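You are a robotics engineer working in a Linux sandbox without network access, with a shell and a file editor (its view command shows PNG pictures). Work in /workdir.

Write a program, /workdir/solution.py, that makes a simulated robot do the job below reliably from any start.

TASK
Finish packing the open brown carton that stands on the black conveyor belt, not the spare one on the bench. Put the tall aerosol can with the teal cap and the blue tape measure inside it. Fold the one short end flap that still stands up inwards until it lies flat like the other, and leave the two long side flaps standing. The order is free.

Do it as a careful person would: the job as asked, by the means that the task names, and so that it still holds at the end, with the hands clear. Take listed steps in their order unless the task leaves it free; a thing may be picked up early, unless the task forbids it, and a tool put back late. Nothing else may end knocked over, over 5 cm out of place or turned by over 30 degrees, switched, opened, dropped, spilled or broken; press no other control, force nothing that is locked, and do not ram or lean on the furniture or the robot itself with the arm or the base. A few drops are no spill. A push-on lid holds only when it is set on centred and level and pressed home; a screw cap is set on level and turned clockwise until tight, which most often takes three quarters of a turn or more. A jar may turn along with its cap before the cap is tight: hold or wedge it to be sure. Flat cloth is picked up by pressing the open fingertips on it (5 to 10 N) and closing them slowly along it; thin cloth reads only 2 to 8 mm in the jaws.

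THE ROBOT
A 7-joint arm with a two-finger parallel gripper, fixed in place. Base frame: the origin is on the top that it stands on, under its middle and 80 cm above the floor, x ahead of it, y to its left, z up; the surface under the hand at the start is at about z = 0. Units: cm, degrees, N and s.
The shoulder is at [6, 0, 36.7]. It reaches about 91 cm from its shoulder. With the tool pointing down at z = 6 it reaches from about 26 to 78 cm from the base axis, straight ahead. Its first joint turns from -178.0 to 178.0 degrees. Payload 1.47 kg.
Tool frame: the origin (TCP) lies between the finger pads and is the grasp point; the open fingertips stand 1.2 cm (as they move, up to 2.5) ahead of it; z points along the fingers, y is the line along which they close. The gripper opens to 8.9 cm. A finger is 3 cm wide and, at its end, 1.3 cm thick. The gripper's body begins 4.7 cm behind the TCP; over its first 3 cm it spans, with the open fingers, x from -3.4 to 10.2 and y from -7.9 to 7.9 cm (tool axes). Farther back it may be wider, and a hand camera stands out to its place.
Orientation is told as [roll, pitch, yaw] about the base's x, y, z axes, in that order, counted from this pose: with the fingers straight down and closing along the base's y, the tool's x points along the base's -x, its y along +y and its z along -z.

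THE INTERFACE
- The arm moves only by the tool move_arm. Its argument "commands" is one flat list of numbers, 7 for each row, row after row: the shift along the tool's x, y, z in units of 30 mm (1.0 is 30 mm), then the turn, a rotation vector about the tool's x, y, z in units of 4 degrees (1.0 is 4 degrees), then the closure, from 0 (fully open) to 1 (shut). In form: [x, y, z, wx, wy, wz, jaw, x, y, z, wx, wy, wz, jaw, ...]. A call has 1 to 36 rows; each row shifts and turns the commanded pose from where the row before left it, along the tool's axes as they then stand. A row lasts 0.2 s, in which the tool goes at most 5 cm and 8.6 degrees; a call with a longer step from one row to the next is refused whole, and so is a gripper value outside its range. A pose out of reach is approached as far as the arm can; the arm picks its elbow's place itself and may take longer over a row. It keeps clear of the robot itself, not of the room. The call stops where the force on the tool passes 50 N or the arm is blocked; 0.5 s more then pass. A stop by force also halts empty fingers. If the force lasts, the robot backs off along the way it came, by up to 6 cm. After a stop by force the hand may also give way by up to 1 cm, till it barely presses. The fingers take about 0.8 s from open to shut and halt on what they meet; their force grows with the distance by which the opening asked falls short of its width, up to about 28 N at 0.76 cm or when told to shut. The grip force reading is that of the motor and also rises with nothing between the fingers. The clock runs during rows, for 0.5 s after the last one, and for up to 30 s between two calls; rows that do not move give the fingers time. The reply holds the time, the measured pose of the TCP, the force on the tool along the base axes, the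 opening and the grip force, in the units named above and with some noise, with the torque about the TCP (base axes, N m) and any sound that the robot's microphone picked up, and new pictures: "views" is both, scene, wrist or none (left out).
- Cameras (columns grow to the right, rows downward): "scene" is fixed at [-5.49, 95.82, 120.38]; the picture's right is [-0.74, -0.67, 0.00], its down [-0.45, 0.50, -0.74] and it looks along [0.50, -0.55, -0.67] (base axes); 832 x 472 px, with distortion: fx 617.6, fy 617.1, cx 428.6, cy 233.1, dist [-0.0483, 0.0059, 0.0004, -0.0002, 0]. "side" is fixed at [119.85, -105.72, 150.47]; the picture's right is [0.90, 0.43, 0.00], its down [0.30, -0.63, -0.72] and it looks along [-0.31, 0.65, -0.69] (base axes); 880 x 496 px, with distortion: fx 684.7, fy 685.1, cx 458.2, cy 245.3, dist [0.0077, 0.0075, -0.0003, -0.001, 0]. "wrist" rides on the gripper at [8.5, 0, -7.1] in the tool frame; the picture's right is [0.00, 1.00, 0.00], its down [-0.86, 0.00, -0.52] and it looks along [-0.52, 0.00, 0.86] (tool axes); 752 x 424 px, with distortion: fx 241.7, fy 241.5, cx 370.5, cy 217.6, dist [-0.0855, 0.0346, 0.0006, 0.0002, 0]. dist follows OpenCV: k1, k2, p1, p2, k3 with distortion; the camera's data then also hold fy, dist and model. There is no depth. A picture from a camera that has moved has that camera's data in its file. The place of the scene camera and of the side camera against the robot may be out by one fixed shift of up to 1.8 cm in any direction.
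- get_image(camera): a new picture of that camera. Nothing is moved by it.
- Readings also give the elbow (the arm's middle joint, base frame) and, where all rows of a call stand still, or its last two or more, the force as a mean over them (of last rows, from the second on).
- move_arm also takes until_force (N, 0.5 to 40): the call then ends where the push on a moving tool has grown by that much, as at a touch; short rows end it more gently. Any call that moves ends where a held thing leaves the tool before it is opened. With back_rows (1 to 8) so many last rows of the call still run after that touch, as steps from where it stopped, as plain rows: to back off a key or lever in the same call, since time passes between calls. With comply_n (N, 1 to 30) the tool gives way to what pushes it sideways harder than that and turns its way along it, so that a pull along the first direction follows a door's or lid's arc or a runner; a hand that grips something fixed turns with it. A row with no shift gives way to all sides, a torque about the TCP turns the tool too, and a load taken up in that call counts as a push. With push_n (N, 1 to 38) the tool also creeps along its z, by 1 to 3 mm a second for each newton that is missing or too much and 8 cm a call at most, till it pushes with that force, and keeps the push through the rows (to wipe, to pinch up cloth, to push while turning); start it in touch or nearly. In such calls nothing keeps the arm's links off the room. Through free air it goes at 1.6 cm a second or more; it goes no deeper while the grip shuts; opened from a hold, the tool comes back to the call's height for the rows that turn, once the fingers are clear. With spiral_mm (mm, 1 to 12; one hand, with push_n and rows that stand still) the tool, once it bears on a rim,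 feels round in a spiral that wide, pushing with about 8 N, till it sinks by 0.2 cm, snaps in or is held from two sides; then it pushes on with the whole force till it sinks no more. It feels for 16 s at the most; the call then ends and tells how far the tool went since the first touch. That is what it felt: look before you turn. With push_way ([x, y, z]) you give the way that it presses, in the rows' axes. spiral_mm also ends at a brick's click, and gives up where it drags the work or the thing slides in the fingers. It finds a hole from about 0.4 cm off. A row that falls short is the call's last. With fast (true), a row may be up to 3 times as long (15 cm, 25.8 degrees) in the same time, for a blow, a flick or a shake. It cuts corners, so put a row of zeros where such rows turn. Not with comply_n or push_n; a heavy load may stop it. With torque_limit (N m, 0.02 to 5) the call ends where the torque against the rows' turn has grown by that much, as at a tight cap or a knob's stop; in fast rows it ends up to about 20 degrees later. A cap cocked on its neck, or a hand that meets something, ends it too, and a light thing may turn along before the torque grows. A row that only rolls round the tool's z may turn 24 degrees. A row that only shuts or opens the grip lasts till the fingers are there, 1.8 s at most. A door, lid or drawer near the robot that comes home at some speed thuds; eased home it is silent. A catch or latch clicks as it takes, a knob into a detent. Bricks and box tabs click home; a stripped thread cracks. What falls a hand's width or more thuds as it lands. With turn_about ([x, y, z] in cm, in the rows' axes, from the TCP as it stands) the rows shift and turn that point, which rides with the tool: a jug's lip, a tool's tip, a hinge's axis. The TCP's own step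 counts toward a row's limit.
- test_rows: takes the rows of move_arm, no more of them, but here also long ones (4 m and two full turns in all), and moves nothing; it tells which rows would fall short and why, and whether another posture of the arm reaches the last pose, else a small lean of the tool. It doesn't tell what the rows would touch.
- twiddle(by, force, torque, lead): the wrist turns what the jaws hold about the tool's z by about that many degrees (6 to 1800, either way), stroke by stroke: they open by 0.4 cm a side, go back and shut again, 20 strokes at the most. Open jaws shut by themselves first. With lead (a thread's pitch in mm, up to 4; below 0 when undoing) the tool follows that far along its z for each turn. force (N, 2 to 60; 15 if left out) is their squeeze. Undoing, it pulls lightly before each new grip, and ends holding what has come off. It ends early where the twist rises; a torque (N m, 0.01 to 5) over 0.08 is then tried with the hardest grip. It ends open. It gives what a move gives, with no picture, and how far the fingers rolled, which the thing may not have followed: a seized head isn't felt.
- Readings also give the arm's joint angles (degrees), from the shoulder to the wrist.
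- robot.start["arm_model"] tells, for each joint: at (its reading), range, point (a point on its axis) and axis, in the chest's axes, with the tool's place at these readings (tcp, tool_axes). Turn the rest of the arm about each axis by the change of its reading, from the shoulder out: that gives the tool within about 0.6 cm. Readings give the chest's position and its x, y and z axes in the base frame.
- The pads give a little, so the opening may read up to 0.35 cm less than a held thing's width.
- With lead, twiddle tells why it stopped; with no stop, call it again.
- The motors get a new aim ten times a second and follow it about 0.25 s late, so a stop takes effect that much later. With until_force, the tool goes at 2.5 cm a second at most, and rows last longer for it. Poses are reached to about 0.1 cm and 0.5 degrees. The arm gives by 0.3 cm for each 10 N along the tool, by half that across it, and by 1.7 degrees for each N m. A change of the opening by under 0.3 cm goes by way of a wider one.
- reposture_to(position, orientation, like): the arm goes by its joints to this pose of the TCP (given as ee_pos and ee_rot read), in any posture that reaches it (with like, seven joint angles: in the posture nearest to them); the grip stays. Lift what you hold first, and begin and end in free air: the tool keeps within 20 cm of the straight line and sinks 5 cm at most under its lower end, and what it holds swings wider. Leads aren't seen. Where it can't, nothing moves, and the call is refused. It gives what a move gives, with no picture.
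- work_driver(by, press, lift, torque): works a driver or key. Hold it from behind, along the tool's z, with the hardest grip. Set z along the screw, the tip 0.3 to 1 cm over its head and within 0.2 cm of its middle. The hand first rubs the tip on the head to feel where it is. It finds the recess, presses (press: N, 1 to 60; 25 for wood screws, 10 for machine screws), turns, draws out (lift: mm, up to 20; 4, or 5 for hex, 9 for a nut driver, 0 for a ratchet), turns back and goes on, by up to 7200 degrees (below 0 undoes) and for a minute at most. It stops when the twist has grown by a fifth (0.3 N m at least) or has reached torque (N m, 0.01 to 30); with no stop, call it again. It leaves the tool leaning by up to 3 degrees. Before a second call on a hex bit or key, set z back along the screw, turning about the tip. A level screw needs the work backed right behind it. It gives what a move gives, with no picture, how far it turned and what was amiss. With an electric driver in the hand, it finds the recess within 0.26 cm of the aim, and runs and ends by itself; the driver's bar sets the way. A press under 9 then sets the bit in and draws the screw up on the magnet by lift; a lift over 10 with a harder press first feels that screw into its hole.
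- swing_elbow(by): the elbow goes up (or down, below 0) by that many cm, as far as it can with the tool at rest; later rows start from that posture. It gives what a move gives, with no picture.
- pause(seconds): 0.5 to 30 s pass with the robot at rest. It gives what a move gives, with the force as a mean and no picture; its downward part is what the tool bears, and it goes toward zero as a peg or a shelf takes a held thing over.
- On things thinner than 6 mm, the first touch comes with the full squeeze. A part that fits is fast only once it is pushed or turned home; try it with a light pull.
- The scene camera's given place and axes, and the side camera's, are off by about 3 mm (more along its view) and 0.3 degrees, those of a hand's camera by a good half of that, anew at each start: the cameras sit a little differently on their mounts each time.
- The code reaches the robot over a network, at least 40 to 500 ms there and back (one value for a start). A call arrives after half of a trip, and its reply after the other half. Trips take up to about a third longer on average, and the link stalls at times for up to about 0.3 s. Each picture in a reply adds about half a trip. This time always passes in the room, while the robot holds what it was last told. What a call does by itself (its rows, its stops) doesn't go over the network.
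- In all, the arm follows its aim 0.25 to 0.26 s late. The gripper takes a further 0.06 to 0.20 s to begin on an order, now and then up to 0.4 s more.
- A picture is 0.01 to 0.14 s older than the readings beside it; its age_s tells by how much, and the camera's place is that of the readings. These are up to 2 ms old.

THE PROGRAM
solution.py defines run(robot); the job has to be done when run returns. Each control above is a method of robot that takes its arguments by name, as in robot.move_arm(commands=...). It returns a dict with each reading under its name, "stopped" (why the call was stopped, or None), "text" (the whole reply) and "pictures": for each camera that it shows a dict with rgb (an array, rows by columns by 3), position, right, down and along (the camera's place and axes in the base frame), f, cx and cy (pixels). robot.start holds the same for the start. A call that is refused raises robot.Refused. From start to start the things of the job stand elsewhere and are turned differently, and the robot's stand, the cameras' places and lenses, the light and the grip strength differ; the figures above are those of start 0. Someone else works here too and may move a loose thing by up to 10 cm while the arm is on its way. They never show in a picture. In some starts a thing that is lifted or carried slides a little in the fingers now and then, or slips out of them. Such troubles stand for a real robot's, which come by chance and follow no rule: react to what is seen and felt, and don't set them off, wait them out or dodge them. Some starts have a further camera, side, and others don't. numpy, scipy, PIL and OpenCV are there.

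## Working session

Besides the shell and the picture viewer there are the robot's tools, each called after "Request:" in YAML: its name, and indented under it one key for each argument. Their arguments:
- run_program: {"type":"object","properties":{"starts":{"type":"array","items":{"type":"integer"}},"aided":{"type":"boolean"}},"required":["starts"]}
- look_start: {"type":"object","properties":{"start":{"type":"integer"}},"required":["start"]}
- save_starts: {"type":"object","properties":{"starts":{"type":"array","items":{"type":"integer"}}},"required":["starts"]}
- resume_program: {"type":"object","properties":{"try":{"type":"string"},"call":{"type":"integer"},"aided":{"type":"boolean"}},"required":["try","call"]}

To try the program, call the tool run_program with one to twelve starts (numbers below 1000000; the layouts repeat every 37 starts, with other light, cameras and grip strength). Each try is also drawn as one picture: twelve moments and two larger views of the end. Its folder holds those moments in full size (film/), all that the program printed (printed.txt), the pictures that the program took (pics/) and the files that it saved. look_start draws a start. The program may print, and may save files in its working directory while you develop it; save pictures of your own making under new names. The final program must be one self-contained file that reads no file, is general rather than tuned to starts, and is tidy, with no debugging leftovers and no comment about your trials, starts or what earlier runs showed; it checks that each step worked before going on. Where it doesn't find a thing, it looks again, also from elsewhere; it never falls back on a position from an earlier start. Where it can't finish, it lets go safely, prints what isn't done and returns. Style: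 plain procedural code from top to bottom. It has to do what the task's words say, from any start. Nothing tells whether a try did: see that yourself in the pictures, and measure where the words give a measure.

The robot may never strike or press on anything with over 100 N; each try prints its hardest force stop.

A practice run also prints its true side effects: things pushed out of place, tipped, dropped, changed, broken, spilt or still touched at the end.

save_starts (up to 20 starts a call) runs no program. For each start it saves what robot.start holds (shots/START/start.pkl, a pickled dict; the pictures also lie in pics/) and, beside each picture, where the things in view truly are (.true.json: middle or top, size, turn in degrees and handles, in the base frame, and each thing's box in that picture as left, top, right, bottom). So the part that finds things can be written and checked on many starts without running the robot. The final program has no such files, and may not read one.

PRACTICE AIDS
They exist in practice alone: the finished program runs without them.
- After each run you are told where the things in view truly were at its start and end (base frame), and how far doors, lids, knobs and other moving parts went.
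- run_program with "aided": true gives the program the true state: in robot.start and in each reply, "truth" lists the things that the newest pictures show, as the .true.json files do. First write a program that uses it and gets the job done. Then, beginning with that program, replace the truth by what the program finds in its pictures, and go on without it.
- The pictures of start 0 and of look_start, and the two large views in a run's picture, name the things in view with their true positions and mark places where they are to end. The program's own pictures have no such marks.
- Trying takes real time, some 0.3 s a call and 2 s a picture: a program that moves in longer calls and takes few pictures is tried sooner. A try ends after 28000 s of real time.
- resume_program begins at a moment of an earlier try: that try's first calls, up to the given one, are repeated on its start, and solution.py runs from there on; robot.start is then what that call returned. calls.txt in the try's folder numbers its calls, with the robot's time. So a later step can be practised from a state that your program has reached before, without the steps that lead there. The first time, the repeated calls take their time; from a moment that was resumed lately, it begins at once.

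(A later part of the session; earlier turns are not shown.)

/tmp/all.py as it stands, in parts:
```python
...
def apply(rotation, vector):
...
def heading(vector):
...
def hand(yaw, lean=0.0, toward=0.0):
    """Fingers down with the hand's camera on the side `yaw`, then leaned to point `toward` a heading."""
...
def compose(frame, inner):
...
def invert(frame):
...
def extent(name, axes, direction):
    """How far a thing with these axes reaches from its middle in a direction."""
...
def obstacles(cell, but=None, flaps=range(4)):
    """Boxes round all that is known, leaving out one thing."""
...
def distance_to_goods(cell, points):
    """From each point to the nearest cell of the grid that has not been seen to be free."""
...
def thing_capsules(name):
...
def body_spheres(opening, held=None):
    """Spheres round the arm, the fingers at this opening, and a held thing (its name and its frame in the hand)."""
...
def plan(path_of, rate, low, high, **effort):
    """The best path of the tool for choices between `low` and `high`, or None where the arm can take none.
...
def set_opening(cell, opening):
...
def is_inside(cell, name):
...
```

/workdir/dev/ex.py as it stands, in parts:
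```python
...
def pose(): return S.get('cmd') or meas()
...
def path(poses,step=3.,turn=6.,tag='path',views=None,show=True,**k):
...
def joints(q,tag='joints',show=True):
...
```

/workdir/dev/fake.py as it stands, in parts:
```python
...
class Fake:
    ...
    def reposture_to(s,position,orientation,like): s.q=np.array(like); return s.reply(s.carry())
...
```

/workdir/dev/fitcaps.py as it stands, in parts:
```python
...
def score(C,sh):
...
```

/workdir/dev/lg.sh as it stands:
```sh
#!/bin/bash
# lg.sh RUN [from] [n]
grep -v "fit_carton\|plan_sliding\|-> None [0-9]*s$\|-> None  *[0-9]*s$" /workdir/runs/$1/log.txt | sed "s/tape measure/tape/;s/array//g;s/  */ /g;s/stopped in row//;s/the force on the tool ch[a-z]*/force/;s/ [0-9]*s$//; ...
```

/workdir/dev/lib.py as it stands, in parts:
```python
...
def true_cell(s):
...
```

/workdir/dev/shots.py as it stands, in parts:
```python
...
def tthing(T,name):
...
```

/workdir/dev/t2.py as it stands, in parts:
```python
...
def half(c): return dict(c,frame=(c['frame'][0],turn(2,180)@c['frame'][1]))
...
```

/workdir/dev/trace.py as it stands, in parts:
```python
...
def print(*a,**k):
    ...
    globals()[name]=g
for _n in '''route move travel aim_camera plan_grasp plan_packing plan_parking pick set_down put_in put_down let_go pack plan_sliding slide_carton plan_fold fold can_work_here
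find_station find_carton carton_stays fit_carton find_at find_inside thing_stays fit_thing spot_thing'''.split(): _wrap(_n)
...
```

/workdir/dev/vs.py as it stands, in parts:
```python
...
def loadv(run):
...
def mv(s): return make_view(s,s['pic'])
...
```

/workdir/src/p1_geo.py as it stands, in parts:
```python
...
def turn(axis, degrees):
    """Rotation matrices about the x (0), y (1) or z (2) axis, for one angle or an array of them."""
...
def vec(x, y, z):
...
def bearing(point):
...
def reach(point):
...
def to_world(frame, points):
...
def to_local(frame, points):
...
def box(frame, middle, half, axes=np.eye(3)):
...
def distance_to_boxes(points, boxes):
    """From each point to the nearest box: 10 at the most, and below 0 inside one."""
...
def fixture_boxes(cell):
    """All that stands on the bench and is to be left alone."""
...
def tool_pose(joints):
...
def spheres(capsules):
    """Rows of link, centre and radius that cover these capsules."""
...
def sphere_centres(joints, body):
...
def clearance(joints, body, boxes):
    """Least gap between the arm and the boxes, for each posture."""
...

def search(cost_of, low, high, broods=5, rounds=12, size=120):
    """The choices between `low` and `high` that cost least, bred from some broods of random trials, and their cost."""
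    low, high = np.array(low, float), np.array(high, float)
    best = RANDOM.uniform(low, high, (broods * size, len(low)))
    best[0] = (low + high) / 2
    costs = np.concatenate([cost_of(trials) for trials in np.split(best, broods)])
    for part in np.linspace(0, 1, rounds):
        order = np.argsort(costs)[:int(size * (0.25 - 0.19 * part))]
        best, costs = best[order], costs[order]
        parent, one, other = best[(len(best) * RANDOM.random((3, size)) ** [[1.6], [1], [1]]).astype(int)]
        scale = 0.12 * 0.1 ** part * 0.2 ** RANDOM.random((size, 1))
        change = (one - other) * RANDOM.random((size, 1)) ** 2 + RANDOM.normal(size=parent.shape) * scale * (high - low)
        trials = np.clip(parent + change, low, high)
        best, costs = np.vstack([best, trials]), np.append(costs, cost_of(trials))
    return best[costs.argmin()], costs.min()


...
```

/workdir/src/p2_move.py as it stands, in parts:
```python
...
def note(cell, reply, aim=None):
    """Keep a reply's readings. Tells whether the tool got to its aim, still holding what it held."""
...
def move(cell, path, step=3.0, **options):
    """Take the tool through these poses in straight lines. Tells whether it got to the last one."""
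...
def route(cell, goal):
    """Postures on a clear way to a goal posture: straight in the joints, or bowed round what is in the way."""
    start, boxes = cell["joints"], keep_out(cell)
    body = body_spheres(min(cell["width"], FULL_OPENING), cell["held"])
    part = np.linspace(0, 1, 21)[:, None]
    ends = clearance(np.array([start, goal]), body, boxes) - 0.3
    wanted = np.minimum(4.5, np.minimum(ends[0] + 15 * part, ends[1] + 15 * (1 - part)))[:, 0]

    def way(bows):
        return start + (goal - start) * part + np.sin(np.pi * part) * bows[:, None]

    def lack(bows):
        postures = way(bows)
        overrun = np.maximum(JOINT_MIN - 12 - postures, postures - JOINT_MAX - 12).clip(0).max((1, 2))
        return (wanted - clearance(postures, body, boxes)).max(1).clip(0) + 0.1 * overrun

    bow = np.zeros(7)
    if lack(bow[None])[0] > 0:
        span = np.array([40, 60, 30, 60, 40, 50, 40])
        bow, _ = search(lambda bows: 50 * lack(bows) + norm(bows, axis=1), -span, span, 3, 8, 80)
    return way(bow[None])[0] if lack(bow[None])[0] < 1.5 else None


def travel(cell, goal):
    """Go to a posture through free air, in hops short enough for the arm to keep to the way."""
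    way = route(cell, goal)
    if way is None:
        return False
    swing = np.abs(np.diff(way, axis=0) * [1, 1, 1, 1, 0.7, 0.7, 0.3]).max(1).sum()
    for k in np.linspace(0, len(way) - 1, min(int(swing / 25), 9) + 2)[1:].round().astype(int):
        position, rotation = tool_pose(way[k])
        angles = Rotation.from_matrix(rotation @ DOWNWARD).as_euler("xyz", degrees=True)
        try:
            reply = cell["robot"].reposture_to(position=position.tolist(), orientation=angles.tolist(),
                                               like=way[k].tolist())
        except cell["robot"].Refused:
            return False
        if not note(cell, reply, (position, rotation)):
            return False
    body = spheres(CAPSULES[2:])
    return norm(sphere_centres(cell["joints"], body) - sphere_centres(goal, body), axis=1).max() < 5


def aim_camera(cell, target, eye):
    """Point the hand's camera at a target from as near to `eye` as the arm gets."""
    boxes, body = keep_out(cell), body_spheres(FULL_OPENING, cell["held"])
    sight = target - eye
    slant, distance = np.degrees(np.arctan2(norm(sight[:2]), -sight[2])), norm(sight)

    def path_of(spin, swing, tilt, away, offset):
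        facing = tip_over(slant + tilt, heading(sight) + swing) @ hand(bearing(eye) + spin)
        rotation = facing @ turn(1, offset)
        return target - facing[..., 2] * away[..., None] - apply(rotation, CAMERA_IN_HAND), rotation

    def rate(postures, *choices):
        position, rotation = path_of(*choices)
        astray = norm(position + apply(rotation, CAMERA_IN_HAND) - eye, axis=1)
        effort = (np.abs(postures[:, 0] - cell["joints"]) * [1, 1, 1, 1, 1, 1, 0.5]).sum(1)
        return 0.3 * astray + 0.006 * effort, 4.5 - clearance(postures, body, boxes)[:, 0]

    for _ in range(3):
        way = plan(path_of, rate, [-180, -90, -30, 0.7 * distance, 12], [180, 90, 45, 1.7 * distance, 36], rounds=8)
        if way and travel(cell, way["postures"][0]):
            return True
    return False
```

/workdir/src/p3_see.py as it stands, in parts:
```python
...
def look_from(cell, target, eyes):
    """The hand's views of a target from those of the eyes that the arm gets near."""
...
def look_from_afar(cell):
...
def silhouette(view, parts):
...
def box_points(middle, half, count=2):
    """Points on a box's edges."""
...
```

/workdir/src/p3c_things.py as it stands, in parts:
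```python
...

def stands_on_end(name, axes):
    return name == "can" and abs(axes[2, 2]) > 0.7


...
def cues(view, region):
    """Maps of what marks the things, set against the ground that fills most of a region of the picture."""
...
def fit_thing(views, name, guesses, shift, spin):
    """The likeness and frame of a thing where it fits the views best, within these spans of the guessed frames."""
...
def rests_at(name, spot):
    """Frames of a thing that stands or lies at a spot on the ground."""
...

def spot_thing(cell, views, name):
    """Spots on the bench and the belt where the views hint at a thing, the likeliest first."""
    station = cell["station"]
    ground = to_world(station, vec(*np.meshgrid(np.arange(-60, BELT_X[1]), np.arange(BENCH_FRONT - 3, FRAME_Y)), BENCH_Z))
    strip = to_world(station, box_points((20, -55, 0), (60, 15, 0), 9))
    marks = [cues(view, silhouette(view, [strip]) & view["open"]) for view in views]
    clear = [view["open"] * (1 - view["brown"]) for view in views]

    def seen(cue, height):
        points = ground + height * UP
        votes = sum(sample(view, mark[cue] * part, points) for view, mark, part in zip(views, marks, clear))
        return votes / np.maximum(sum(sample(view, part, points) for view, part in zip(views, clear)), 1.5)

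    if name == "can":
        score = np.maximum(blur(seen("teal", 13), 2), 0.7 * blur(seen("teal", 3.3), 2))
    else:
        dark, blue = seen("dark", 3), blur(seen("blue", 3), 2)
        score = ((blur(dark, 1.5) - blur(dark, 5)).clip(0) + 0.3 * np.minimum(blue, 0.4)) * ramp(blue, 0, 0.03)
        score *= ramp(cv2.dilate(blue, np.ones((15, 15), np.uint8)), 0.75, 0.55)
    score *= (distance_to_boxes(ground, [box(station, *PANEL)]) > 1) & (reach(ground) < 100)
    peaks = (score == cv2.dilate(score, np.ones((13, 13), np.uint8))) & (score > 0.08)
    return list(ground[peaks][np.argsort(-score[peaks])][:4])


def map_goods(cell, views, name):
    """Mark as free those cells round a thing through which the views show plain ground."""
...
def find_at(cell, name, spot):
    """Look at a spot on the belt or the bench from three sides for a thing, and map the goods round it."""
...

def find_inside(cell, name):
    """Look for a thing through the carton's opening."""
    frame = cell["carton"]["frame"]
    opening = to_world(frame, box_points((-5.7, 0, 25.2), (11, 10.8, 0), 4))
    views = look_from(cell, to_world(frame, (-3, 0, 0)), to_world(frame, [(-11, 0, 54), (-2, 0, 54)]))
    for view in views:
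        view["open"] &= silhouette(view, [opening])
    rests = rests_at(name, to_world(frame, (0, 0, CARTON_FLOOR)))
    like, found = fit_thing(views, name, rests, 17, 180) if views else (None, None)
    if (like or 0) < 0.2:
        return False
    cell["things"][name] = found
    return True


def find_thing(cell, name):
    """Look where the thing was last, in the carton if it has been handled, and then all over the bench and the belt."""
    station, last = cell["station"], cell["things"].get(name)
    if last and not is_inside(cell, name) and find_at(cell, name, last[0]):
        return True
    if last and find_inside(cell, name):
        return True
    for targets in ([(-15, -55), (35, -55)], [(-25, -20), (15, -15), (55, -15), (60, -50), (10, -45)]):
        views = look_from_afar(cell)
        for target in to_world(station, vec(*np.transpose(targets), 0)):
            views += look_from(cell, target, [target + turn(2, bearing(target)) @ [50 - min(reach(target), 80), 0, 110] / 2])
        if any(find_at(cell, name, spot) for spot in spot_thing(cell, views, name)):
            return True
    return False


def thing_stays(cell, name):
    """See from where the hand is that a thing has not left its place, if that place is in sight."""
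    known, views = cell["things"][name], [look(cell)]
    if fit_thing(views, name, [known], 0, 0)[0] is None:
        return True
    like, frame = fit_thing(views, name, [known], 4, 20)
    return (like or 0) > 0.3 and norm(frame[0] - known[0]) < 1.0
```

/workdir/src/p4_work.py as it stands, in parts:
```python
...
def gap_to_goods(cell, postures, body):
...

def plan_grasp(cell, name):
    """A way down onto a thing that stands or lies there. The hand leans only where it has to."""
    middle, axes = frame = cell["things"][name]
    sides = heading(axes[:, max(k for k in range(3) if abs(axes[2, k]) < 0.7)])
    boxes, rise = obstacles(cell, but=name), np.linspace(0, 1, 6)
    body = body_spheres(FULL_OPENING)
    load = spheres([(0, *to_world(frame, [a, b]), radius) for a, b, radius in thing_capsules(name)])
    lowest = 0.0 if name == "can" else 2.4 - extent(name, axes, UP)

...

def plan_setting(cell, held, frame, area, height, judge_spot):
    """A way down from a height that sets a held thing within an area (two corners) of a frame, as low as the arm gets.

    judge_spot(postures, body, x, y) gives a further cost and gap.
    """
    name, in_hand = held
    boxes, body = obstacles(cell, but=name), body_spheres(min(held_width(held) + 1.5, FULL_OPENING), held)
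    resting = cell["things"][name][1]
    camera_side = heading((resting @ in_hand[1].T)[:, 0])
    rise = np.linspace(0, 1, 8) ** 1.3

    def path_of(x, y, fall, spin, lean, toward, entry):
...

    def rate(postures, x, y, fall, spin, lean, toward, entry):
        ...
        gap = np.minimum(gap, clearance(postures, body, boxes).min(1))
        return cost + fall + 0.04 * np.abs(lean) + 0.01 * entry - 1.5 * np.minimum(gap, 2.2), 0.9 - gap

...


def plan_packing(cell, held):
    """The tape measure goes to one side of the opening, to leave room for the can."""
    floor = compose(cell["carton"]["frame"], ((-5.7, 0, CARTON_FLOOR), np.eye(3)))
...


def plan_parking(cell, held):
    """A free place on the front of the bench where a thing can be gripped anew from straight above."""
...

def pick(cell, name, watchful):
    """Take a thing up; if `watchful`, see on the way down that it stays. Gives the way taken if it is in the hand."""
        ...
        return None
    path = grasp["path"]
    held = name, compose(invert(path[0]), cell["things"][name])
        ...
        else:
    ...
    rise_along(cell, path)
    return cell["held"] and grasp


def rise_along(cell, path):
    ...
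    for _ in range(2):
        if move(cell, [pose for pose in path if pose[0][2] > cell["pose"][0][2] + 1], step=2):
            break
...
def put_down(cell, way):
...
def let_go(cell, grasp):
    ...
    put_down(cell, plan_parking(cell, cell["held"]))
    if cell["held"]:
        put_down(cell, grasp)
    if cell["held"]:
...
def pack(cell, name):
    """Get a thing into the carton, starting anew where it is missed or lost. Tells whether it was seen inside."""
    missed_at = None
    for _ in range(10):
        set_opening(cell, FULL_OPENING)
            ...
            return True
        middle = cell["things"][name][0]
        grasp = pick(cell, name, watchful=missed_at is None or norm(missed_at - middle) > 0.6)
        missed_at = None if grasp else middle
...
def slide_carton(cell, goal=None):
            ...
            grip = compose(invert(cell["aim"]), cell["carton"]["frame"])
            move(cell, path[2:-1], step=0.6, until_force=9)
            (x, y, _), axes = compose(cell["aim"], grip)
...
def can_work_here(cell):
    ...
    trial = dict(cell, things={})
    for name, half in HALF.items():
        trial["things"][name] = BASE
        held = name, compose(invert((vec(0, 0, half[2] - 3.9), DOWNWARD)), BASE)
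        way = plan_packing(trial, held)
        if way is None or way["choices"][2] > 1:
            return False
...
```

```bash
cd /workdir; python - <<'E'
import re
def sub(f,a,b):
    s=open('src/'+f).read(); assert s.count(a)==1,(f,a,s.count(a)); open('src/'+f,'w').write(s.replace(a,b))
def between(f,a,b,new):
    s=open('src/'+f).read(); i=s.index(a); j=s.index(b,i); open('src/'+f,'w').write(s[:i]+new+s[j:])
between('p3c_things.py','def spot_thing','    clear = [','''def spot_thing(views, name, ground, plain):
    """Spots of a 1 cm grid on the ground where the views hint at a thing, the likeliest first.

    The points `plain` span a part of that ground that is mostly bare.
    """
    marks = [cues(view, silhouette(view, [plain]) & view["open"]) for view in views]
''')
sub('p3c_things.py','''    score *= (distance_to_boxes(ground, [box(station, *PANEL)]) > 1) & (reach(ground) < 100)
''','')
sub('p3c_things.py','''    return list(ground[peaks][np.argsort(-score[peaks])][:4])''','''    return list(ground[peaks][np.argsort(-score[peaks])])''')
between('p3c_things.py','def find_inside','def thing_stays','''def find_inside(cell, name):
    """Look for a thing through the carton's opening. It is so dim in there that what is not brown may be blue."""
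    frame = cell["carton"]["frame"]
    opening = to_world(frame, box_points((-5.7, 0, 25.2), (11, 10.8, 0), 4))
    floor = to_world(frame, vec(*np.meshgrid(np.arange(-16, 17), np.arange(-10, 11)), CARTON_FLOOR))
    views = look_from(cell, to_world(frame, (-3, 0, 0)), to_world(frame, [(-11, 0, 54), (-2, 0, 54)]))
    for view in views:
        view["open"] &= silhouette(view, [opening])
        view["blue"] = np.maximum(view["blue"], 0.3 * (1 - view["brown"]))
    for spot in spot_thing(views, name, floor, opening)[:3] if views else []:
        like, found = fit_thing(views, name, rests_at(name, spot), 7 if name == "can" else 3, 180)
        if (like or 0) > 0.3:
            cell["things"][name] = found
            return True
    return False


def find_thing(cell, name):
    """Look where the thing was last, in the carton if it has been handled, and then all over the bench and the belt."""
    station, last = cell["station"], cell["things"].get(name)
    if last and not is_inside(cell, name) and find_at(cell, name, last[0]):
        return True
    if last and find_inside(cell, name):
        return True
    ground = to_world(station, vec(*np.meshgrid(np.arange(-60, BELT_X[1]), np.arange(BENCH_FRONT - 3, FRAME_Y)), BENCH_Z))
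    front = to_world(station, box_points((20, -55, 0), (60, 15, 0), 9))
    for targets in ([(-15, -55), (35, -55)], [(-25, -20), (15, -15), (55, -15), (60, -50), (10, -45)]):
        views = look_from_afar(cell)
        for target in to_world(station, vec(*np.transpose(targets), 0)):
            views += look_from(cell, target, [target + turn(2, bearing(target)) @ [50 - min(reach(target), 80), 0, 110] / 2])
        spots = [spot for spot in spot_thing(views, name, ground, front)
                 if reach(spot) < 100 and distance_to_boxes(spot, fixture_boxes(cell)) > 1]
        if any(find_at(cell, name, spot) for spot in spots[:4]):
            return True
    return False


''')
# keeping clear of the robot's own stand, and keeping a load upright
sub('p1_geo.py','''def search(cost_of''','''def free_room(joints, body, boxes):
    """The clearance on a way through free air, where the hand also keeps away from the robot's own axis."""
    return np.minimum(clearance(joints, body, boxes), norm(tool_pose(joints)[0][..., :2], axis=-1) - 20)


def load_tilt(cell, joints):
    """How far a held thing leans in these postures from how it stood."""
    if not cell["held"]:
        return np.zeros(joints.shape[:-1])
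    name, (_, axes) = cell["held"]
    return np.degrees(np.arccos((tool_pose(joints)[1][..., 2, :] @ axes @ cell["things"][name][1][2]).clip(-1, 1)))


def search(cost_of''')
sub('p2_move.py','ends = clearance(','ends = free_room(')
sub('p2_move.py','return (wanted - clearance(postures','return (wanted - free_room(postures')
sub('p2_move.py','''        bow, _ = search(lambda bows: 50 * lack(bows) + norm(bows, axis=1), -span, span, 3, 8, 80)''',
'''        bow, _ = search(lambda bows: 50 * lack(bows) + norm(bows, axis=1) + 2 * load_tilt(cell, way(bows)).max(1),
                        -span, span, 3, 8, 80)''')
sub('p2_move.py','''        return 0.3 * astray + 0.006 * effort, 4.5 - clearance(postures, body, boxes)[:, 0]''',
'''        cost = 0.3 * astray + 0.006 * effort + 0.3 * load_tilt(cell, postures[:, 0])
        return cost, 4.5 - free_room(postures[:, 0], body, boxes)''')
between('p2_move.py','def travel','def aim_camera','''def hop(cell, postures):
    """Go by the joints to the last of some postures; where that is refused, take the tool through their poses."""
    position, rotation = tool_pose(postures[-1])
    angles = Rotation.from_matrix(rotation @ DOWNWARD).as_euler("xyz", degrees=True)
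    try:
        reply = cell["robot"].reposture_to(position=position.tolist(), orientation=angles.tolist(),
                                           like=postures[-1].tolist())
    except cell["robot"].Refused:
        return move(cell, zip(*tool_pose(postures)))
    return note(cell, reply, (position, rotation))


def travel(cell, goal):
    """Go to a posture through free air, in hops short enough for the arm to keep to the way."""
    way = route(cell, goal)
    if way is None:
        return False
    swing = np.abs(np.diff(way, axis=0) * [1, 1, 1, 1, 0.7, 0.7, 0.3]).max(1).sum()
    if not all(hop(cell, part) for part in np.array_split(way[1:], min(int(swing / 25), 9) + 1)):
        return False
    body = spheres(CAPSULES[2:])
    return norm(sphere_centres(cell["joints"], body) - sphere_centres(goal, body), axis=1).max() < 5


''')
sub('p4_work.py','step=0.6, until_force=9)','step=0.6, until_force=20)')
E
cd dev; export OMP_NUM_THREADS=1 OPENBLAS_NUM_THREADS=1; cat > t8.py <<'E'
from vs import *
import lib,sys,os
np.set_printoptions(precision=1)
def job(r):
    S=loadv(r); out=[]; k=0; n=0
    while k<len(S)-1:
        a,b=S[k],S[k+1]
        if not(a['tag']==b['tag']=='find_inside' and a['T']): k+=1; continue
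        k+=2; n+=1
        if n>2 and k<len(S)-22 and n%4: continue
        for N in HALF:
            lib.look_from=lambda *x:[mv(a),mv(b)]
            got=[]; ft=lib.fit_thing
            def f(*x):
                r=ft(*x); got.append(r[0] and round(float(r[0]),2)); return r
            lib.fit_thing=f
            cell=dict(a,things={}); ok=lib.find_inside(cell,N); lib.fit_thing=ft
            t=tthing(b['T'],N); ins=(np.abs(to_local(a['carton']['frame'],t[0]))<(18,12,17)).all()
            out.append('%s%s%s%s'%(N[0],'+' if ins else '-',got,(' %.1f'%norm(cell['things'][N][0]-t[0]) if ok else '')+('' if ok==ins else ' WRONG')))
    return r[4:]+' '+' | '.join(out)
if __name__=='__main__':
    from multiprocessing import Pool
    R=sys.argv[1:] or sorted(os.path.basename(os.path.dirname(f)) for f in glob.glob('/workdir/runs/01[123]*/views.pkl'))
    for o in Pool(2).imap(job,R): print(o,flush=True)
E
time python t8.py
```

```text
start0 
start3 
start34 
start0 t-[0.06] | c+[0.88] 0.2
start3 t-[0.02] | c+[0.83] 0.2
start30 t-[None, -0.01] | c+[0.89] 0.1
start33 t-[0.01] | c-[] | t-[0.01, 0.05] | c+[0.78] 1.0
start37 t-[] | c-[] | t-[0.12] | c+[0.34] 7.0
start38 t+[0.65] 0.3 | c-[] | t+[0.67] 0.3 | c-[] | t+[0.65] 0.2 | c-[] | t+[0.59] 0.2 | c+[0.89] 0.1
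start39 t+[0.23] WRONG | c-[] | t+[0.33] 1.0 | c-[]
start40 t+[0.77] 0.6 | c-[] | t+[0.75] 0.5 | c+[0.84] 0.5
start41 t+[0.78] 0.6 | c-[] | t+[0.77] 0.7 | c+[0.88] 0.4
start47 t+[0.75] 0.2 | c-[] | t+[0.74] 0.1 | c-[] | t+[0.81] 0.4 | c+[0.87] 0.4
start57 t+[0.71] 0.2 | c-[] | t+[0.31] 0.1 | c+[0.87] 0.2
start60 t+[0.59] 0.3 | c-[] | t+[0.61] 0.3 | c-[] | t+[0.62] 0.6 | c-[]
start62 t+[0.77] 0.5 | c-[] | t+[0.71] 0.7 | c+[0.84] 0.2
start67 t+[0.68] 0.2 | c-[] | t+[0.73] 0.3 | c-[]
start70 t+[0.74] 0.1 | c-[] | t+[0.25, 0.87] 0.4 | c+[0.61] 0.7
start71 t+[0.77] 0.4 | c-[] | t+[0.79] 0.1 | c+[0.5] 19.3 | t+[0.77] 0.4 | c+[0.54] 19.7
real	0m30.757s
user	0m48.993s
sys	0m6.943s
```

```bash
cd /workdir; cat > dev/ed.py <<'E'
def sub(f,a,b):
    s=open('/workdir/src/'+f).read(); assert s.count(a)==1,(f,a,s.count(a)); open('/workdir/src/'+f,'w').write(s.replace(a,b))
def between(f,a,b,new):
    s=open('/workdir/src/'+f).read(); i=s.index(a); j=s.index(b,i); open('/workdir/src/'+f,'w').write(s[:i]+new+s[j:])
E
cd dev; python - <<'E'
from ed import *
sub('p3c_things.py','if (like or 0) > 0.3:\n            cell','if (like or 0) > 0.2:\n            cell')
between('p4_work.py','def plan_grasp','def plan_setting','''def grip_height(name, axes, pointing):
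    """How far over a thing's middle the TCP goes. Pads that reach the rim of the can's cap would prise it off."""
    steepness = -pointing[..., 2]
    if stands_on_end(name, axes):
        return HALF[name][2] - 4 + 2 / steepness
    lowest = 0.0 if name == "can" else 2.4 - extent(name, axes, UP)
    return np.maximum((extent(name, axes, pointing) - 3.9) / steepness, lowest)


def plan_grasp(cell, name):
    """A way down onto a thing that stands or lies there. The hand leans only where it has to."""
    middle, axes = frame = cell["things"][name]
    sides = heading(axes[:, max(k for k in range(3) if abs(axes[2, k]) < 0.7)])
    boxes, rise = obstacles(cell, but=name), np.linspace(0, 1, 6)
    body = body_spheres(FULL_OPENING)
    load = spheres([(0, *to_world(frame, [a, b]), radius) for a, b, radius in thing_capsules(name)])

    def grip(spin, lean):
        yaw = bearing(middle) + spin
        if not stands_on_end(name, axes):
            yaw = sides + 90 * np.round((yaw - sides) / 90)
        rotation = hand(yaw, lean, yaw)
        return middle + vec(0, 0, grip_height(name, axes, rotation[..., 2])), rotation

    def shifts(drift):
        return apply(turn(2, bearing(middle)), vec(-drift * rise ** 3, 0, 20 * rise))

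    def path_of(spin, lean, drift):
        position, rotation = grip(spin, lean)
        return position + shifts(drift), rotation

    def rate(postures, spin, lean, drift):
        width = 2 * extent(name, axes, grip(spin, lean)[1][..., 1])
        lifted = load[:, 1:4] + shifts(drift[:, None])[:, 2:, None]
        gap = np.minimum(clearance(postures, body, boxes).min(1), distance_to_boxes(lifted, boxes).min((1, 2)))
        room = np.minimum(gap, gap_to_goods(cell, postures[:, :4], body))
        cost = 0.06 * np.abs(lean) + 0.12 * drift + 0.6 * width + 0.002 * np.abs(spin)
        return cost - 0.4 * np.minimum(room, 3) - 2 * np.minimum(room, 0.5), np.maximum(-1 - gap, width - 7.5)

    return plan(path_of, rate, [-180, -50, 0], [180, 50, 12])


def is_hemmed_in(cell, grasp):
    return grasp is None or gap_to_goods(cell, grasp["postures"][None, :4], body_spheres(FULL_OPENING))[0] < -0.5


def draw_clear(cell, name):
    """Set the shut fingertips on a lying thing and draw it to where there is more room. Tells whether that was tried."""
    middle, axes = cell["things"][name]
    boxes, body = obstacles(cell, but=name), body_spheres(0)
    shifts = vec(np.array([0, 0, 0, 2, 4, 6, 6]), 0, np.array([20, 4, 0, 0, 0, 0, 20]))

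    def room_at(points):
        edge = to_local(cell["station"], points)[..., 1] - BENCH_FRONT
        return np.minimum(np.minimum(distance_to_goods(cell, points), distance_to_boxes(points, boxes)), edge)

    def path_of(toward, spin, lean):
        rotation = hand(bearing(middle) + spin, lean, bearing(middle))
        tips = middle + extent(name, axes, UP) * UP + apply(turn(2, toward), shifts)
        return tips - 2.4 * rotation[..., 2], rotation

    def rate(postures, toward, spin, lean):
        room = room_at(middle + apply(turn(2, toward[:, None]), shifts[3:6]))
        gap = np.minimum(clearance(postures, body, boxes).min(1), gap_to_goods(cell, postures[:, 1:6], body))
        return 0.03 * np.abs(lean) - room.mean(1) - np.minimum(gap, 1.5), room_at(middle) + 1 - room[:, -1]

    way = plan(path_of, rate, [-180, -165, -30], [180, 165, 45])
    if way is None:
        return False
    set_opening(cell, 0)
    path = way["path"]
    if travel(cell, way["postures"][0]):
        (start, rotation), end = path[2], path[5][0]
        if move(cell, path[:2], until_force=5) and not move(cell, [(start - UP, rotation)], step=0.2, until_force=6):
            move(cell, [(cell["aim"][0] + end - start, rotation)], step=0.4, until_force=12)
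        move(cell, [(cell["aim"][0] + 4 * UP, rotation), path[-1]], step=2)
    return True


''')
between('p4_work.py','def pick(','    path = grasp["path"]','''def pick(cell, name, grasp, watchful):
    """Take a thing up; if `watchful`, see on the way down that it stays. Tells whether it is in the hand."""
    if not travel(cell, grasp["postures"][-1]):
        return False
''')
sub('p4_work.py','    return cell["held"] and grasp\n','    return cell["held"] is not None\n')
sub('p4_work.py','if pose[0][2] > cell["pose"][0][2] + 1], step=2):','if pose[0][2] > cell["pose"][0][2] + 1], step=1.2):')
between('p4_work.py','        middle = cell["things"][name][0]\n','        if cell["held"]:\n            put_in','''        middle, axes = cell["things"][name]
        grasp, missed = plan_grasp(cell, name), norm(missed_at - middle) < 0.6
        if abs(axes[2, 2]) < 0.7 and (missed or is_hemmed_in(cell, grasp)) and draw_clear(cell, name):
            continue
        if grasp is None or not pick(cell, name, grasp, watchful=not missed):
            missed_at = middle
        elif reach(middle) > 68 and cell["pose"][1][2, 2] > -np.cos(np.radians(10)):
            put_down(cell, plan_parking(cell, cell["held"]))
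''')
sub('p4_work.py','    missed_at = None\n    for _ in range(10):','    missed_at = np.inf\n    for _ in range(12):')
sub('p4_work.py','''    for name, half in HALF.items():
        trial["things"][name] = BASE
        held = name, compose(invert((vec(0, 0, half[2] - 3.9), DOWNWARD)), BASE)''','''    for name in HALF:
        trial["things"][name] = BASE
        held = name, invert((grip_height(name, BASE[1], -UP) * UP, DOWNWARD))''')
sub('p4_work.py','0.04 * np.abs(lean) + 0.01 * entry','0.04 * np.abs(lean) + (0.05 if name == "can" else 0.01) * entry')
E
sed -i 's/put_in put_down let_go pack/put_in put_down draw_clear is_hemmed_in let_go pack/' trace.py
sed -i 's/held = name, compose(invert((vec(0, 0, half\[2\] - 3.9), DOWNWARD)), BASE)/held = name, invert((grip_height(name, BASE[1], -UP) * UP, DOWNWARD))/' t4.py
export OMP_NUM_THREADS=1 OPENBLAS_NUM_THREADS=1; time timeout 570 python t4.py | sed 's/np.float64//g' | cut -c1-190
```

```text
 0 at [36.6 -1.2] yaw 59 r 87 work False ([(29.0), None], True)
     [(9.9), None, (10.9)] [ -9.1   2.7  -0.2  21.2 -22.1   0.4   6.2] -> [14.5 -0.8] r 69 ([(7.5), (0.0)], True) back [(-1.6), None, (-0.1)] 55s
 1 at [45.3 -2.8] yaw -32 r 41 work True  9s
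 2 at [28.2 -3.5] yaw 146 r 79 work False ([(17.1), None], False)
     [(8.3), None, None] [ 15.8   2.2  -0.4  -6.2 -29.1   0.6  19.8] -> [-0.9 -2.9] r 57 ([(3.3), (0.7)], True) back [(-1.7), None, None] 52s
 3 at [53.6 -5.9] yaw -23 r 44 work True  6s
 4 at [54.5  0.4] yaw -168 r 50 work False ([(0.0), (0.0)], False)
     [(-0.6), (-0.9), None] [ 10.5   3.1   0.4   0.3  -0.3 -11.6  -0.8] -> [46.1 -7.6] r 42 ([(0.0), (0.0)], True) back [(-2.4), (-2.3), None] 65s
 5 at [51.  -0.2] yaw 33 r 47 work True  6s
 6 at [45.7 -2.8] yaw 126 r 42 work True  6s
 7 at [54.3  2.4] yaw 35 r 51 work True  7s
 8 at [51.7 -2.2] yaw 130 r 47 work True  6s
 9 at [40.9  1.7] yaw -135 r 37 work True  7s
10 at [34.9 -6.8] yaw 14 r 81 work False ([(15.1), None], True)
     [(8.2), (8.6), (8.3)] [-13.2   2.9   0.2  18.4 -10.8  26.5  -1. ] -> [8.5 4.2] r 67 ([(4.5), (0.0)], True) back [(-2.0), (-0.9), (-1.3)] 45s
11 at [28.6  6.9] yaw 63 r 83 work False ([(15.6), None], True)
     [(7.6), (10.3), (8.0)] [-12.1   2.6   0.2   9.4 -15.6   5.9  -2. ] -> [13.4  0.1] r 67 ([(6.1), (0.0)], True) back [(-2.4), (0.8), (-1.7)] 40s
12 at [59.1  4.2] yaw -164 r 56 work False ([(0.0), (0.0)], True)
     [(0.0), (1.0), None] [ 15.8   2.1  -0.5   0.1  -2.2 -16.1   3.1] -> [46.2 -5.7] r 42 ([(0.0), (0.0)], True) back [(-1.9), (-1.7), None] 44s
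13 at [51.6  9. ] yaw -176 r 49 work True  8s
14 at [55.7 -2. ] yaw -86 r 51 work True  9s
15 at [43.3 -1.6] yaw -97 r 34 work True  8s
16 at [61.3 -3.9] yaw 23 r 57 work True  9s
17 at [52.  -2.8] yaw 134 r 48 work True  9s
18 at [28.8 -3.3] yaw -18 r 80 work False ([(14.9), (23.0)], True)
     [None, (3.4), (2.7)] [ -6.8   2.7   1.    9.1 -29.7  -1.8  17.9] -> [-0.9 -5.2] r 55 ([(0.4), (0.0)], True) back [None, (-1.5), (-2.0)] 46s
19 at [62.   0.7] yaw -44 r 58 work False ([(2.0), (0.0)], True)
     [(-0.2), (-1.8), (-1.7)] [ 7.6  2.7 -1.   0.4 -4.  -6.2 -0.1] -> [54.7 -0.8] r 51 ([(0.0), (0.0)], True) back [(-1.6), (-2.6), (-1.6)] 43s
20 at [25.3  2.6] yaw 45 r 86 work False ([(18.1), None], True)
     [(12.5), (13.8), None] [-12.    2.7   0.9  20.3 -21.2   0.1 -23.4] -> [4.1 2.7] r 72 ([(8.2), (0.0)], True) back [(-1.5), (-0.3), None] 33s
22 at [48.8  5.4] yaw -12 r 46 work True  8s
23 at [30.7 -0.1] yaw -38 r 83 work False ([(17.0), None], True)
     [None, (6.7), (4.9)] [ -8.4   2.2   0.2  14.3 -31.7  -5.1  37.7] -> [-1.  -5.2] r 55 ([(0.0), (0.0)], True) back [None, (1.0), (-1.8)] 41s
24 at [49.   7.3] yaw -6 r 46 work True  6s
25 at [63.2  3.2] yaw -105 r 59 work False ([(3.5), (3.0)], True)
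     [None, (-2.1), (-0.4)] [ -6.7   3.2   0.1  -0.4  -7.8 -13.1   0. ] -> [48.4 -0.6] r 44 ([(0.0), (0.0)], True) back [None, (-2.6), (-0.9)] 56s
26 at [56.9  4.5] yaw 0 r 53 work True  6s
27 at [52.   4.2] yaw -90 r 48 work True  6s
28 at [56.7  0.9] yaw -174 r 53 work False ([(0.0), (0.0)], False)
     [(-1.2), (-0.2), None] [ 15.8   2.7  -1.   -0.9  -0.6 -15.3  -1.2] -> [45.5 -9.4] r 42 ([(0.0), (0.0)], True) back [(-2.6), (-2.1), None] 45s
29 at [45.1 -3.2] yaw 9 r 41 work True  6s
30 at [41.9 -6.8] yaw -16 r 89 work False ([(28.8), None], True)
     [None, (4.0), (4.0)] [ -5.3   2.1   0.3  27.6 -42.7   1.9  19.1] -> [-0.8 -4.9] r 55 ([(0.1), (0.0)], True) back [None, (-0.6), (-0.6)] 28s
31 at [49.2  3.7] yaw -96 r 46 work True  6s
32 at [46.4 -1.8] yaw -72 r 37 work True  6s
33 at [59.  -3.8] yaw -180 r 55 work False ([(0.0), (0.2)], False)
     [(-0.9), (0.7), None] [ 15.    2.5  -0.1   4.   -5.1 -15.1  -0.7] -> [ 44.7 -10.9] r 41 ([(0.0), (0.0)], True) back [(-2.2), (-1.4), None] 33s
34 at [51.9 -0.5] yaw 89 r 52 work True  5s
35 at [55.5 -1.1] yaw 0 r 51 work True  5s
36 at [41.2 -4.8] yaw -158 r 37 work True  5s
real	6m31.993s
user	12m17.512s
sys	0m29.202s
```

```bash
cd /workdir/dev; export OMP_NUM_THREADS=1 OPENBLAS_NUM_THREADS=1; cat > t10.py <<'E'
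import lib; from lib import *
import inspect
src=open('/workdir/src/p4_work.py').read()
def job(a):
    s,(X,Y,dy)=a; cell=true_cell(s); c=cell['carton']['frame']; st=cell['station']
    cell['carton']['frame']=(to_world(st,(X,Y,0)),turn(2,dy)@c[1]); o=[]
    for depth,most in((3.9,25),(2,25),(2,45),(2,70)):
        exec(src.replace('else 25','else %d'%most),lib.__dict__)
        cell['things']={'tape measure':BASE}
        w=lib.plan_packing(cell,('tape measure',invert(((3.35-depth)*UP,DOWNWARD))))
        o.append('%s'%(w['choices'][[2,4,6]]) if w else 'None')
    return '%d '%s+' '.join(o)
from multiprocessing import Pool
for o in Pool(2).imap(job,[(0,(14.5,-.8,6)),(20,(4.1,2.7,-23)),(11,(13.4,.1,-2)),(10,(8.5,4.2,-1)),(2,(-.9,-2.9,20)),(25,(63.2,3.2,0)),(19,(62,.7,0))]): print(o)
E
time python t10.py
```

```text
0 [  7.2 -24.7  21.5] [  6.  -25.   23.2] [  5.3 -26.5  33.6] [  5.  -27.8  31.4]
20 [  7.6 -23.7  29. ] [  8.9 -17.7  21.2] [  6.9 -22.8  28. ] [  7.6 -16.   25.9]
11 [ 6.8 20.7 28. ] [  5.  -20.7  18.9] [ 3.6 24.9 16.7] [  4.4 -23.4  33.2]
10 [  4.4 -20.9  21. ] [  1.9 -25.   19.5] [ 4.4 -6.9 20. ] [  2.1 -27.3  34.3]
2 [  3.3 -25.   36.1] [  1.5 -24.9  32.1] [  1.  -28.9  17.3] [  1.6 -32.3   1.3]
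25 [ 4.4 10.1 12.2] [ 2.5 -7.3 32.4] [  1.5 -17.2  33.4] [  0.9 -16.7  23.8]
19 [  1.  -25.   34.4] [  0.3 -25.   19.4] [ 2.7 20.2 22.9] [ 0.  27.7 28.5]
real	0m34.569s
user	0m58.747s
sys	0m2.831s
```

```bash
cd /workdir/dev; python - <<'E'
from ed import *
between('p4_work.py','def grip_height','def plan_grasp','''def grip_height(name, axes, pointing):
    """How far over a thing's middle the TCP goes.

    What stands is taken near its top: pads that reach the rim of the can's cap would prise it off.
    """
    if is_upright(axes):
        return HALF[name][2] - 4 - 2 / pointing[..., 2]
    lowest = 0.0 if name == "can" else 2.4 - HALF[name][1]
    return np.maximum((3.9 - extent(name, axes, pointing)) / pointing[..., 2], lowest)


''')
sub('p3c_things.py','''def stands_on_end(name, axes):
    return name == "can" and abs(axes[2, 2]) > 0.7
''','''def is_upright(axes):
    return abs(axes[2, 2]) > 0.7


def stands_on_end(name, axes):
    return name == "can" and is_upright(axes)
''')
sub('p4_work.py','if abs(axes[2, 2]) < 0.7 and (missed','if not is_upright(axes) and (missed')
sub('p4_work.py','else 25','else 30')
sub('p4_work.py','way["choices"][2] > 1:','way["choices"][2] > 1.5:')
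E
export OMP_NUM_THREADS=1 OPENBLAS_NUM_THREADS=1; awk '$2>178 && $2<192' ../runs/013_start37/calls.txt; (timeout 280 python fake.py 3 'move tap' 'drop tap' 2>&1 | tail -5)
```

```text
87 178.1 s move_arm
88 179.9 s move_arm
89 183.6 s move_arm
90 184.9 s move_arm
91 187.2 s move_arm
92 189.0 s reposture_to
93 190.3 s pause
94 190.6 s get_image
FAULT move tap
FAULT drop tap
The tape measure slipped out of the fingers.
Done: both things are packed and the flap lies flat.
3 ['move tap', 'drop tap'] inside [True, True] [-3. -2. 90. 90.] moved 0.0 calls 234 pics 52 57s
```

Request:
resume_program:
  try: "013_start37"
  call: 90
  aided: true

```text
start 37: the program crashed; ended at 332 s after 86 calls; force stops 0; side effects: carton was pushed out of place; picture: runs/024_start37/film.png
truly, at the start (base frame, cm): contact cleaner can middle [85.4, -20.8, 8.1], turned -102.0 degrees; tape measure middle [73.2, -10.1, 3.3], turned 178.0 degrees; trailing flap of the open carton middle [72.6, 28.8, 31.5], turned to 3.0 degrees (shut 90.0, open 0.0); leading flap of the spare carton middle [19.2, 52.0, 30.9], turned to 6.0 degrees (shut 90.0, open 0.0)
truly, at the end (base frame, cm): contact cleaner can middle [85.4, -20.8, 8.1], turned -102.0 degrees; tape measure middle [70.7, -8.3, 1.6], turned -177.0 degrees; trailing flap of the open carton middle [50.0, 30.5, 31.5], turned to 3.0 degrees (shut 90.0, open 0.0); light bulb box middle [56.0, -0.9, 5.9], turned -6.0 degrees; light bulb box middle [66.0, -1.4, 5.9], turned 8.0 degrees; small wax polish tin middle [45.0, -0.9, 3.6], turned 10.0 degrees; light bulb box middle [52.0, 9.1, 5.9], turned 4.0 degrees; lid middle [85.4, -20.8, 15.3], turned -102.0 degrees; box of wood screws middle [65.0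, 8.6, 2.6], turned 2.0 degrees; craft glue bottle middle [33.0, -0.9, 8.8], turned 5.0 degrees; box of wood screws middle [79.0, -0.9, 2.6], turned 3.0 degrees; small enamel tin middle [41.0, 9.1, 3.6], turned -15.0 degrees; box of wood screws middle [79.0, 8.6, 2.6], turned -4.0 degrees; start button middle [91.5, 5.5, 6.6], slid to -0.0 (shut 0.0, open 0.5)
truly, parts that move: trailing flap of the open carton turns from 90 (shut) to 0 (open) degrees: 3 at the start, 3 to 3 on the way, 3 at the end; leading flap of the spare carton turns from 90 (shut) to 0 (open) degrees: 6 at the start, 6 to 6 on the way, 6 at the end; back flap of the open carton turns from 90 (shut) to 0 (open) degrees: -3 at the start, -3 to -2 on the way, -2 at the end; front flap of the open carton turns from 90 (shut) to 0 (open) degrees: -2 at the start, -2.3 to -2 on the way, -2.3 at the end; start button slides from 0 (shut) to 5 (open) mm: -0 at the start, -0 to -0 on the way, -0 at the end; stop button slides from 0 (shut) to 5 (open) mm: -0 at the start, -0 to -0 on the way, -0 at the end; main switch turns from 0 (shut) to 90 (open) degrees: 90 at the start, 90 to 90 on the way, 90 at the end; reset button slides from 0 (shut) to 5 (open) mm: -0 at the start, -0 to -0 on the way, -0 at the end
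n run
    try: _run(R())
         ~~~~^^^^^
  File "/workdir/src/p5_run.py", line 40, in run
    faults = [f"the {name} was not seen in the carton" for name in HALF if not pack(cell, name)]
                                                                               ~~~~^^^^^^^^^^^^
  File "trace.py", line 33, in g
    try: r=f(*a,**k)
           ~^^^^^^^^
  File "/workdir/src/p4_work.py", line 218, in pack
    if not is_upright(axes) and (missed or is_hemmed_in(cell, grasp)) and draw_clear(cell, name):
                                                                          ~~~~~~~~~~^^^^^^^^^^^^
  File "trace.py", line 33, in g
    try: r=f(*a,**k)
           ~^^^^^^^^
  File "/workdir/src/p4_work.py", line 81, in draw_clear
    way = plan(path_of, rate, [-180, -165, -30], [180, 165, 45])
  File "/workdir/src/p1_geo.py", line 275, in plan
    choices, _ = search(lambda trials: judge(trials)[0], [*low, -65], [*high, 65], **effort)
                 ~~~~~~^^^^^^^^^^^^^^^^^^^^^^^^^^^^^^^^^^^^^^^^^^^^^^^^^^^^^^^^^^^^^^^^^^^^^
  File "/workdir/src/p1_geo.py", line 232, in search
    costs = np.concatenate([cost_of(trials) for trials in np.split(best, broods)])
                            ~~~~~~~^^^^^^^^
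  File "/workdir/src/p1_geo.py", line 275, in <lambda>
    choices, _ = search(lambda trials: judge(trials)[0], [*low, -65], [*high, 65], **effort)
                                       ~~~~~^^^^^^^^
  File "/workdir/src/p1_geo.py", line 269, in judge
    cost, shortfall = rate(postures, *trials[:, :-1].T)
                      ~~~~^^^^^^^^^^^^^^^^^^^^^^^^^^^^^
  File "/workdir/src/p4_work.py", line 79, in rate
    return 0.03 * np.abs(lean) - room.mean(1) - np.minimum(gap, 1.5), room_at(middle) + 1 - room[:, -1]
                                                                      ~~~~~~~^^^^^^^^
  File "/workdir/src/p4_work.py", line 69, in room_at
    return np.minimum(np.minimum(distance_to_goods(cell, points), distance_to_boxes(points, boxes)), edge)
                                 ~~~~~~~~~~~~~~~~~^^^^^^^^^^^^^^
  File "/workdir/src/p1_geo.py", line 132, in distance_to_goods
    return map_coordinates(cell["room"], np.moveaxis(points - GRID_CORNER, -1, 0), order=1, mode="nearest")
    raise RuntimeError('input and output rank must be > 0')
RuntimeError: input and output rank must be > 0
```

```bash
cd /workdir/dev; python - <<'E'
from ed import *
sub('p4_work.py','''        room = room_at(middle + apply(turn(2, toward[:, None]), shifts[3:6]))
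''','''        room = room_at(middle + apply(turn(2, toward[:, None]), shifts[2:6]))
''')
sub('p4_work.py','room_at(middle) + 1 - room[:, -1]','room[:, 0] + 1 - room[:, -1]')
E
export OMP_NUM_THREADS=1 OPENBLAS_NUM_THREADS=1; cat > t9.py <<'E'
from vs import *
import lib
S=loadv('024_start37'); s=S[-1]; cell=dict(s,free=np.zeros(GRID_SIZE,bool),things={'tape measure':tthing(s['T'],'tape measure')})
map_goods(cell,[mv(x) for x in S[-3:]],'tape measure')
lib.set_opening=lambda *a:0; lib.travel=lambda *a:False
p=lib.plan
def pl(*a,**k):
    w=p(*a,**k); print(w and (w['cost'],w['choices'])); return w
lib.plan=pl
g=lib.plan_grasp(cell,'tape measure'); print(gap_to_goods(cell,g['postures'][None,:4],body_spheres(8.9))); lib.draw_clear(cell,'tape measure')
m=cell['things']['tape measure'][0]
print(distance_to_goods(cell,m+vec(*np.meshgrid(np.arange(-8,9,2),np.arange(8,-9,-2)),0)))
E
python t9.py
```

```text
(np.float64(5.447379220693473), array([-36.4,  -6.9,   0. ]))
[-0.3]
(np.float64(-6.10931173950243), array([-56.7, -88.1,   2. ]))
[[ 0.2  1.4  0.4 -0.2  1.2 -0.2 -0.5 -0.5 -0.5]
 [-0.4  0.6  0.1 -0.5  0.9  0.5 -0.4 -0.5 -0.5]
 [ 0.   0.2  0.6  0.8  1.4  1.   0.3 -0.2 -0.2]
 [ 1.8  1.   1.2  2.5  3.1  2.7  1.9  1.8  1.8]
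 [ 2.9  1.2  0.9  2.4  4.3  4.4  3.9  3.8  3.8]
 [ 2.9  1.1  0.7  2.4  4.3  5.9  5.9  5.8  5.8]
 [ 3.6  2.3  2.1  3.2  4.8  6.6  7.8  7.5  7. ]
 [ 5.   4.1  3.9  4.7  5.9  7.5  8.1  6.6  5.3]
 [ 6.7  6.   5.9  6.4  7.4  8.5  7.2  5.5  3.8]]
```

Request:
resume_program:
  try: "013_start37"
  call: 90
  aided: true

```text
start 37: the program ran to its end; ended at 571 s after 174 calls; force stops 0; side effects: carton was pushed out of place; picture: runs/025_start37/film.png
truly, at the start (base frame, cm): contact cleaner can middle [85.4, -20.8, 8.1], turned -102.0 degrees; tape measure middle [73.2, -10.1, 3.3], turned 178.0 degrees; trailing flap of the open carton middle [72.6, 28.8, 31.5], turned to 3.0 degrees (shut 90.0, open 0.0); leading flap of the spare carton middle [19.2, 52.0, 30.9], turned to 6.0 degrees (shut 90.0, open 0.0)
truly, at the end (base frame, cm): contact cleaner can middle [56.3, 41.9, 9.5], turned -91.0 degrees; tape measure middle [54.9, 34.5, 3.0], turned 17.0 degrees; trailing flap of the open carton middle [52.6, 35.2, 25.7], turned to 90.1 degrees (shut 90.0, open 0.0); back flap of the open carton middle [48.0, 51.6, 32.0], turned to -2.0 degrees (shut 90.0, open 0.0); front flap of the open carton middle [69.0, 39.9, 32.0], turned to -2.3 degrees (shut 90.0, open 0.0); leading flap of the open carton middle [64.4, 56.3, 25.8], turned to 89.3 degrees (shut 90.0, open 0.0); lid middle [56.3, 41.9, 16.7], turned -91.0 degrees; leading flap of the spare carton middle [19.2, 52.0, 30.9], turned to 6.0 degrees (shut 90.0, open 0.0)
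truly, parts that move: trailing flap of the open carton turns from 90 (shut) to 0 (open) degrees: 3 at the start, 3 to 95 on the way, 90.1 at the end; leading flap of the spare carton turns from 90 (shut) to 0 (open) degrees: 6 at the start, 6 to 6 on the way, 6 at the end; start button slides from 0 (shut) to 5 (open) mm: -0 at the start, -0 to -0 on the way, -0 at the end; main switch turns from 0 (shut) to 90 (open) degrees: 90 at the start, 90 to 90 on the way, 90 at the end; stop button slides from 0 (shut) to 5 (open) mm: -0 at the start, -0 to -0 on the way, -0 at the end; reset button slides from 0 (shut) to 5 (open) mm: -0 at the start, -0 to -0 on the way, -0 at the end; air valve turns from 0 (shut) to 90 (open) degrees: 90 at the start, 90 to 90 on the way, 90 at the end; jog button slides from 0 (shut) to 5 (open) mm: -0 at the start, -0 to -0 on the way, -0 at the end
Done: both things are packed and the flap lies flat.
```

```bash
cd /workdir; dev/lg.sh 025_start37 | grep -v "fit_thing\|plan_packing"; cd dev; python ev.py 025_start37
```

```text
194 find_station True err -0.1 0.2 0. -0.2
217 find_carton True at 13.6 0.4 61 -2.3 -1.6 3.2 err 0.3 -0.3 0.7 0.2
217 can_work_here False
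217 slide_carton False
 244 spot_thing tape 68.0 -8.0 42.0 5.0 133.0 18.0 105.0 7.0 101.0 15.0 -15.0 20.0
 264 find_at tape True at 70.9 -8.1 1.6 up 0. 1. 0. err 0.2 0.2 0. 87
 264 plan_grasp tape cost 6.1 -36.4 -13.4 0. 
 264 is_hemmed_in False
 276 thing_stays tape True at 70.9 -8.1 1.6 up 0. 1. 0. err 0.2 0.2 0. 87
 284 thing_stays tape True at 70.9 -8.1 1.6 up 0. 1. 0. err 0.2 0.2 0. 87
 297 pick tape True
 304 carton_stays True at 13.6 0.4 61 -2.3 -1.6 3.2 err 0.3 -0.3 0.7 0.2
 341 spot_thing tape 55.0 35.0
 341 find_inside tape True at 55.2 34.8 4.8 up 0. 0. 1. err 0.3 0.3 1.8 -19 WRONG REST
341 pack tape True
 353 spot_thing can 86.0 -21.0
 372 find_at can True at 85.4 -20.9 8.8 up 0. 0. 1. err 0. -0.1 0. 0
 372 plan_grasp can cost 4.0 -0.2 33.3 1.9
 382 thing_stays can True at 85.4 -20.9 8.8 up 0. 0. 1. err 0. -0.1 0. 0
 390 thing_stays can True at 85.4 -20.9 8.8 up 0. 0. 1. err 0. -0.1 0. 0
 403 pick can True
 403 plan_parking cost -1.0 30.6 8. 0. 62.5 -0.4 -2.7 0.1
 ! t 420.1 13: force at 75.3 -17.89 16.0 aim 75.3 -18. 14.5 F -0.2 -0.2 -3.1 w 6.58 
 440 find_at can True at 75.2 -18. 8.8 up 0. 0. 1. err 0.1 -0.2 0. 0
 440 plan_grasp can cost 2.5 -1.2 9.1 1.7
 450 thing_stays can True at 75.2 -18. 8.8 up 0. 0. 1. err 0.1 -0.2 0. 0
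 458 thing_stays can True at 75.2 -18. 8.8 up 0. 0. 1. err 0.1 -0.2 0. 0
 472 pick can True
 480 carton_stays True at 13.6 0.4 61 -2.3 -1.6 3.2 err 0.3 -0.3 0.7 0.2
 ! t 502.6 13: force at 57.04 41.93 17.03 aim 56.9 42. 15.7 F -0.3 0.9 -1.4 w 6.59 
 520 spot_thing can 57.0 42.0
 520 find_inside can True at 56.3 41.7 10.2 up 0. 0. 1. err 0. -0.2 0. 0
520 pack can True
 520 plan_fold cost -2.0 0. 9.8 26.9 -0. 82.3 0.2
 532 carton_stays True at 13.6 0.4 61 -2.3 -1.6 3.2 err 0.3 -0.3 0.7 0.2
 ! t 553.8 at 54.71 38.59 28.55 aim 54.7 38.6 28.7 F 0.0 0.3 0.5 w 0.01 heard: thud
 569 find_carton True at 13.7 0.4 61 -2.9 -1.1 89.9 err 0.3 -0.9 1.2 -0.2
Done: both things are packed and the flap lies flat.
025_start37
  [33 t560 find_car ] carton 0.0 tilts [-2.  -2.3 90.1]
```

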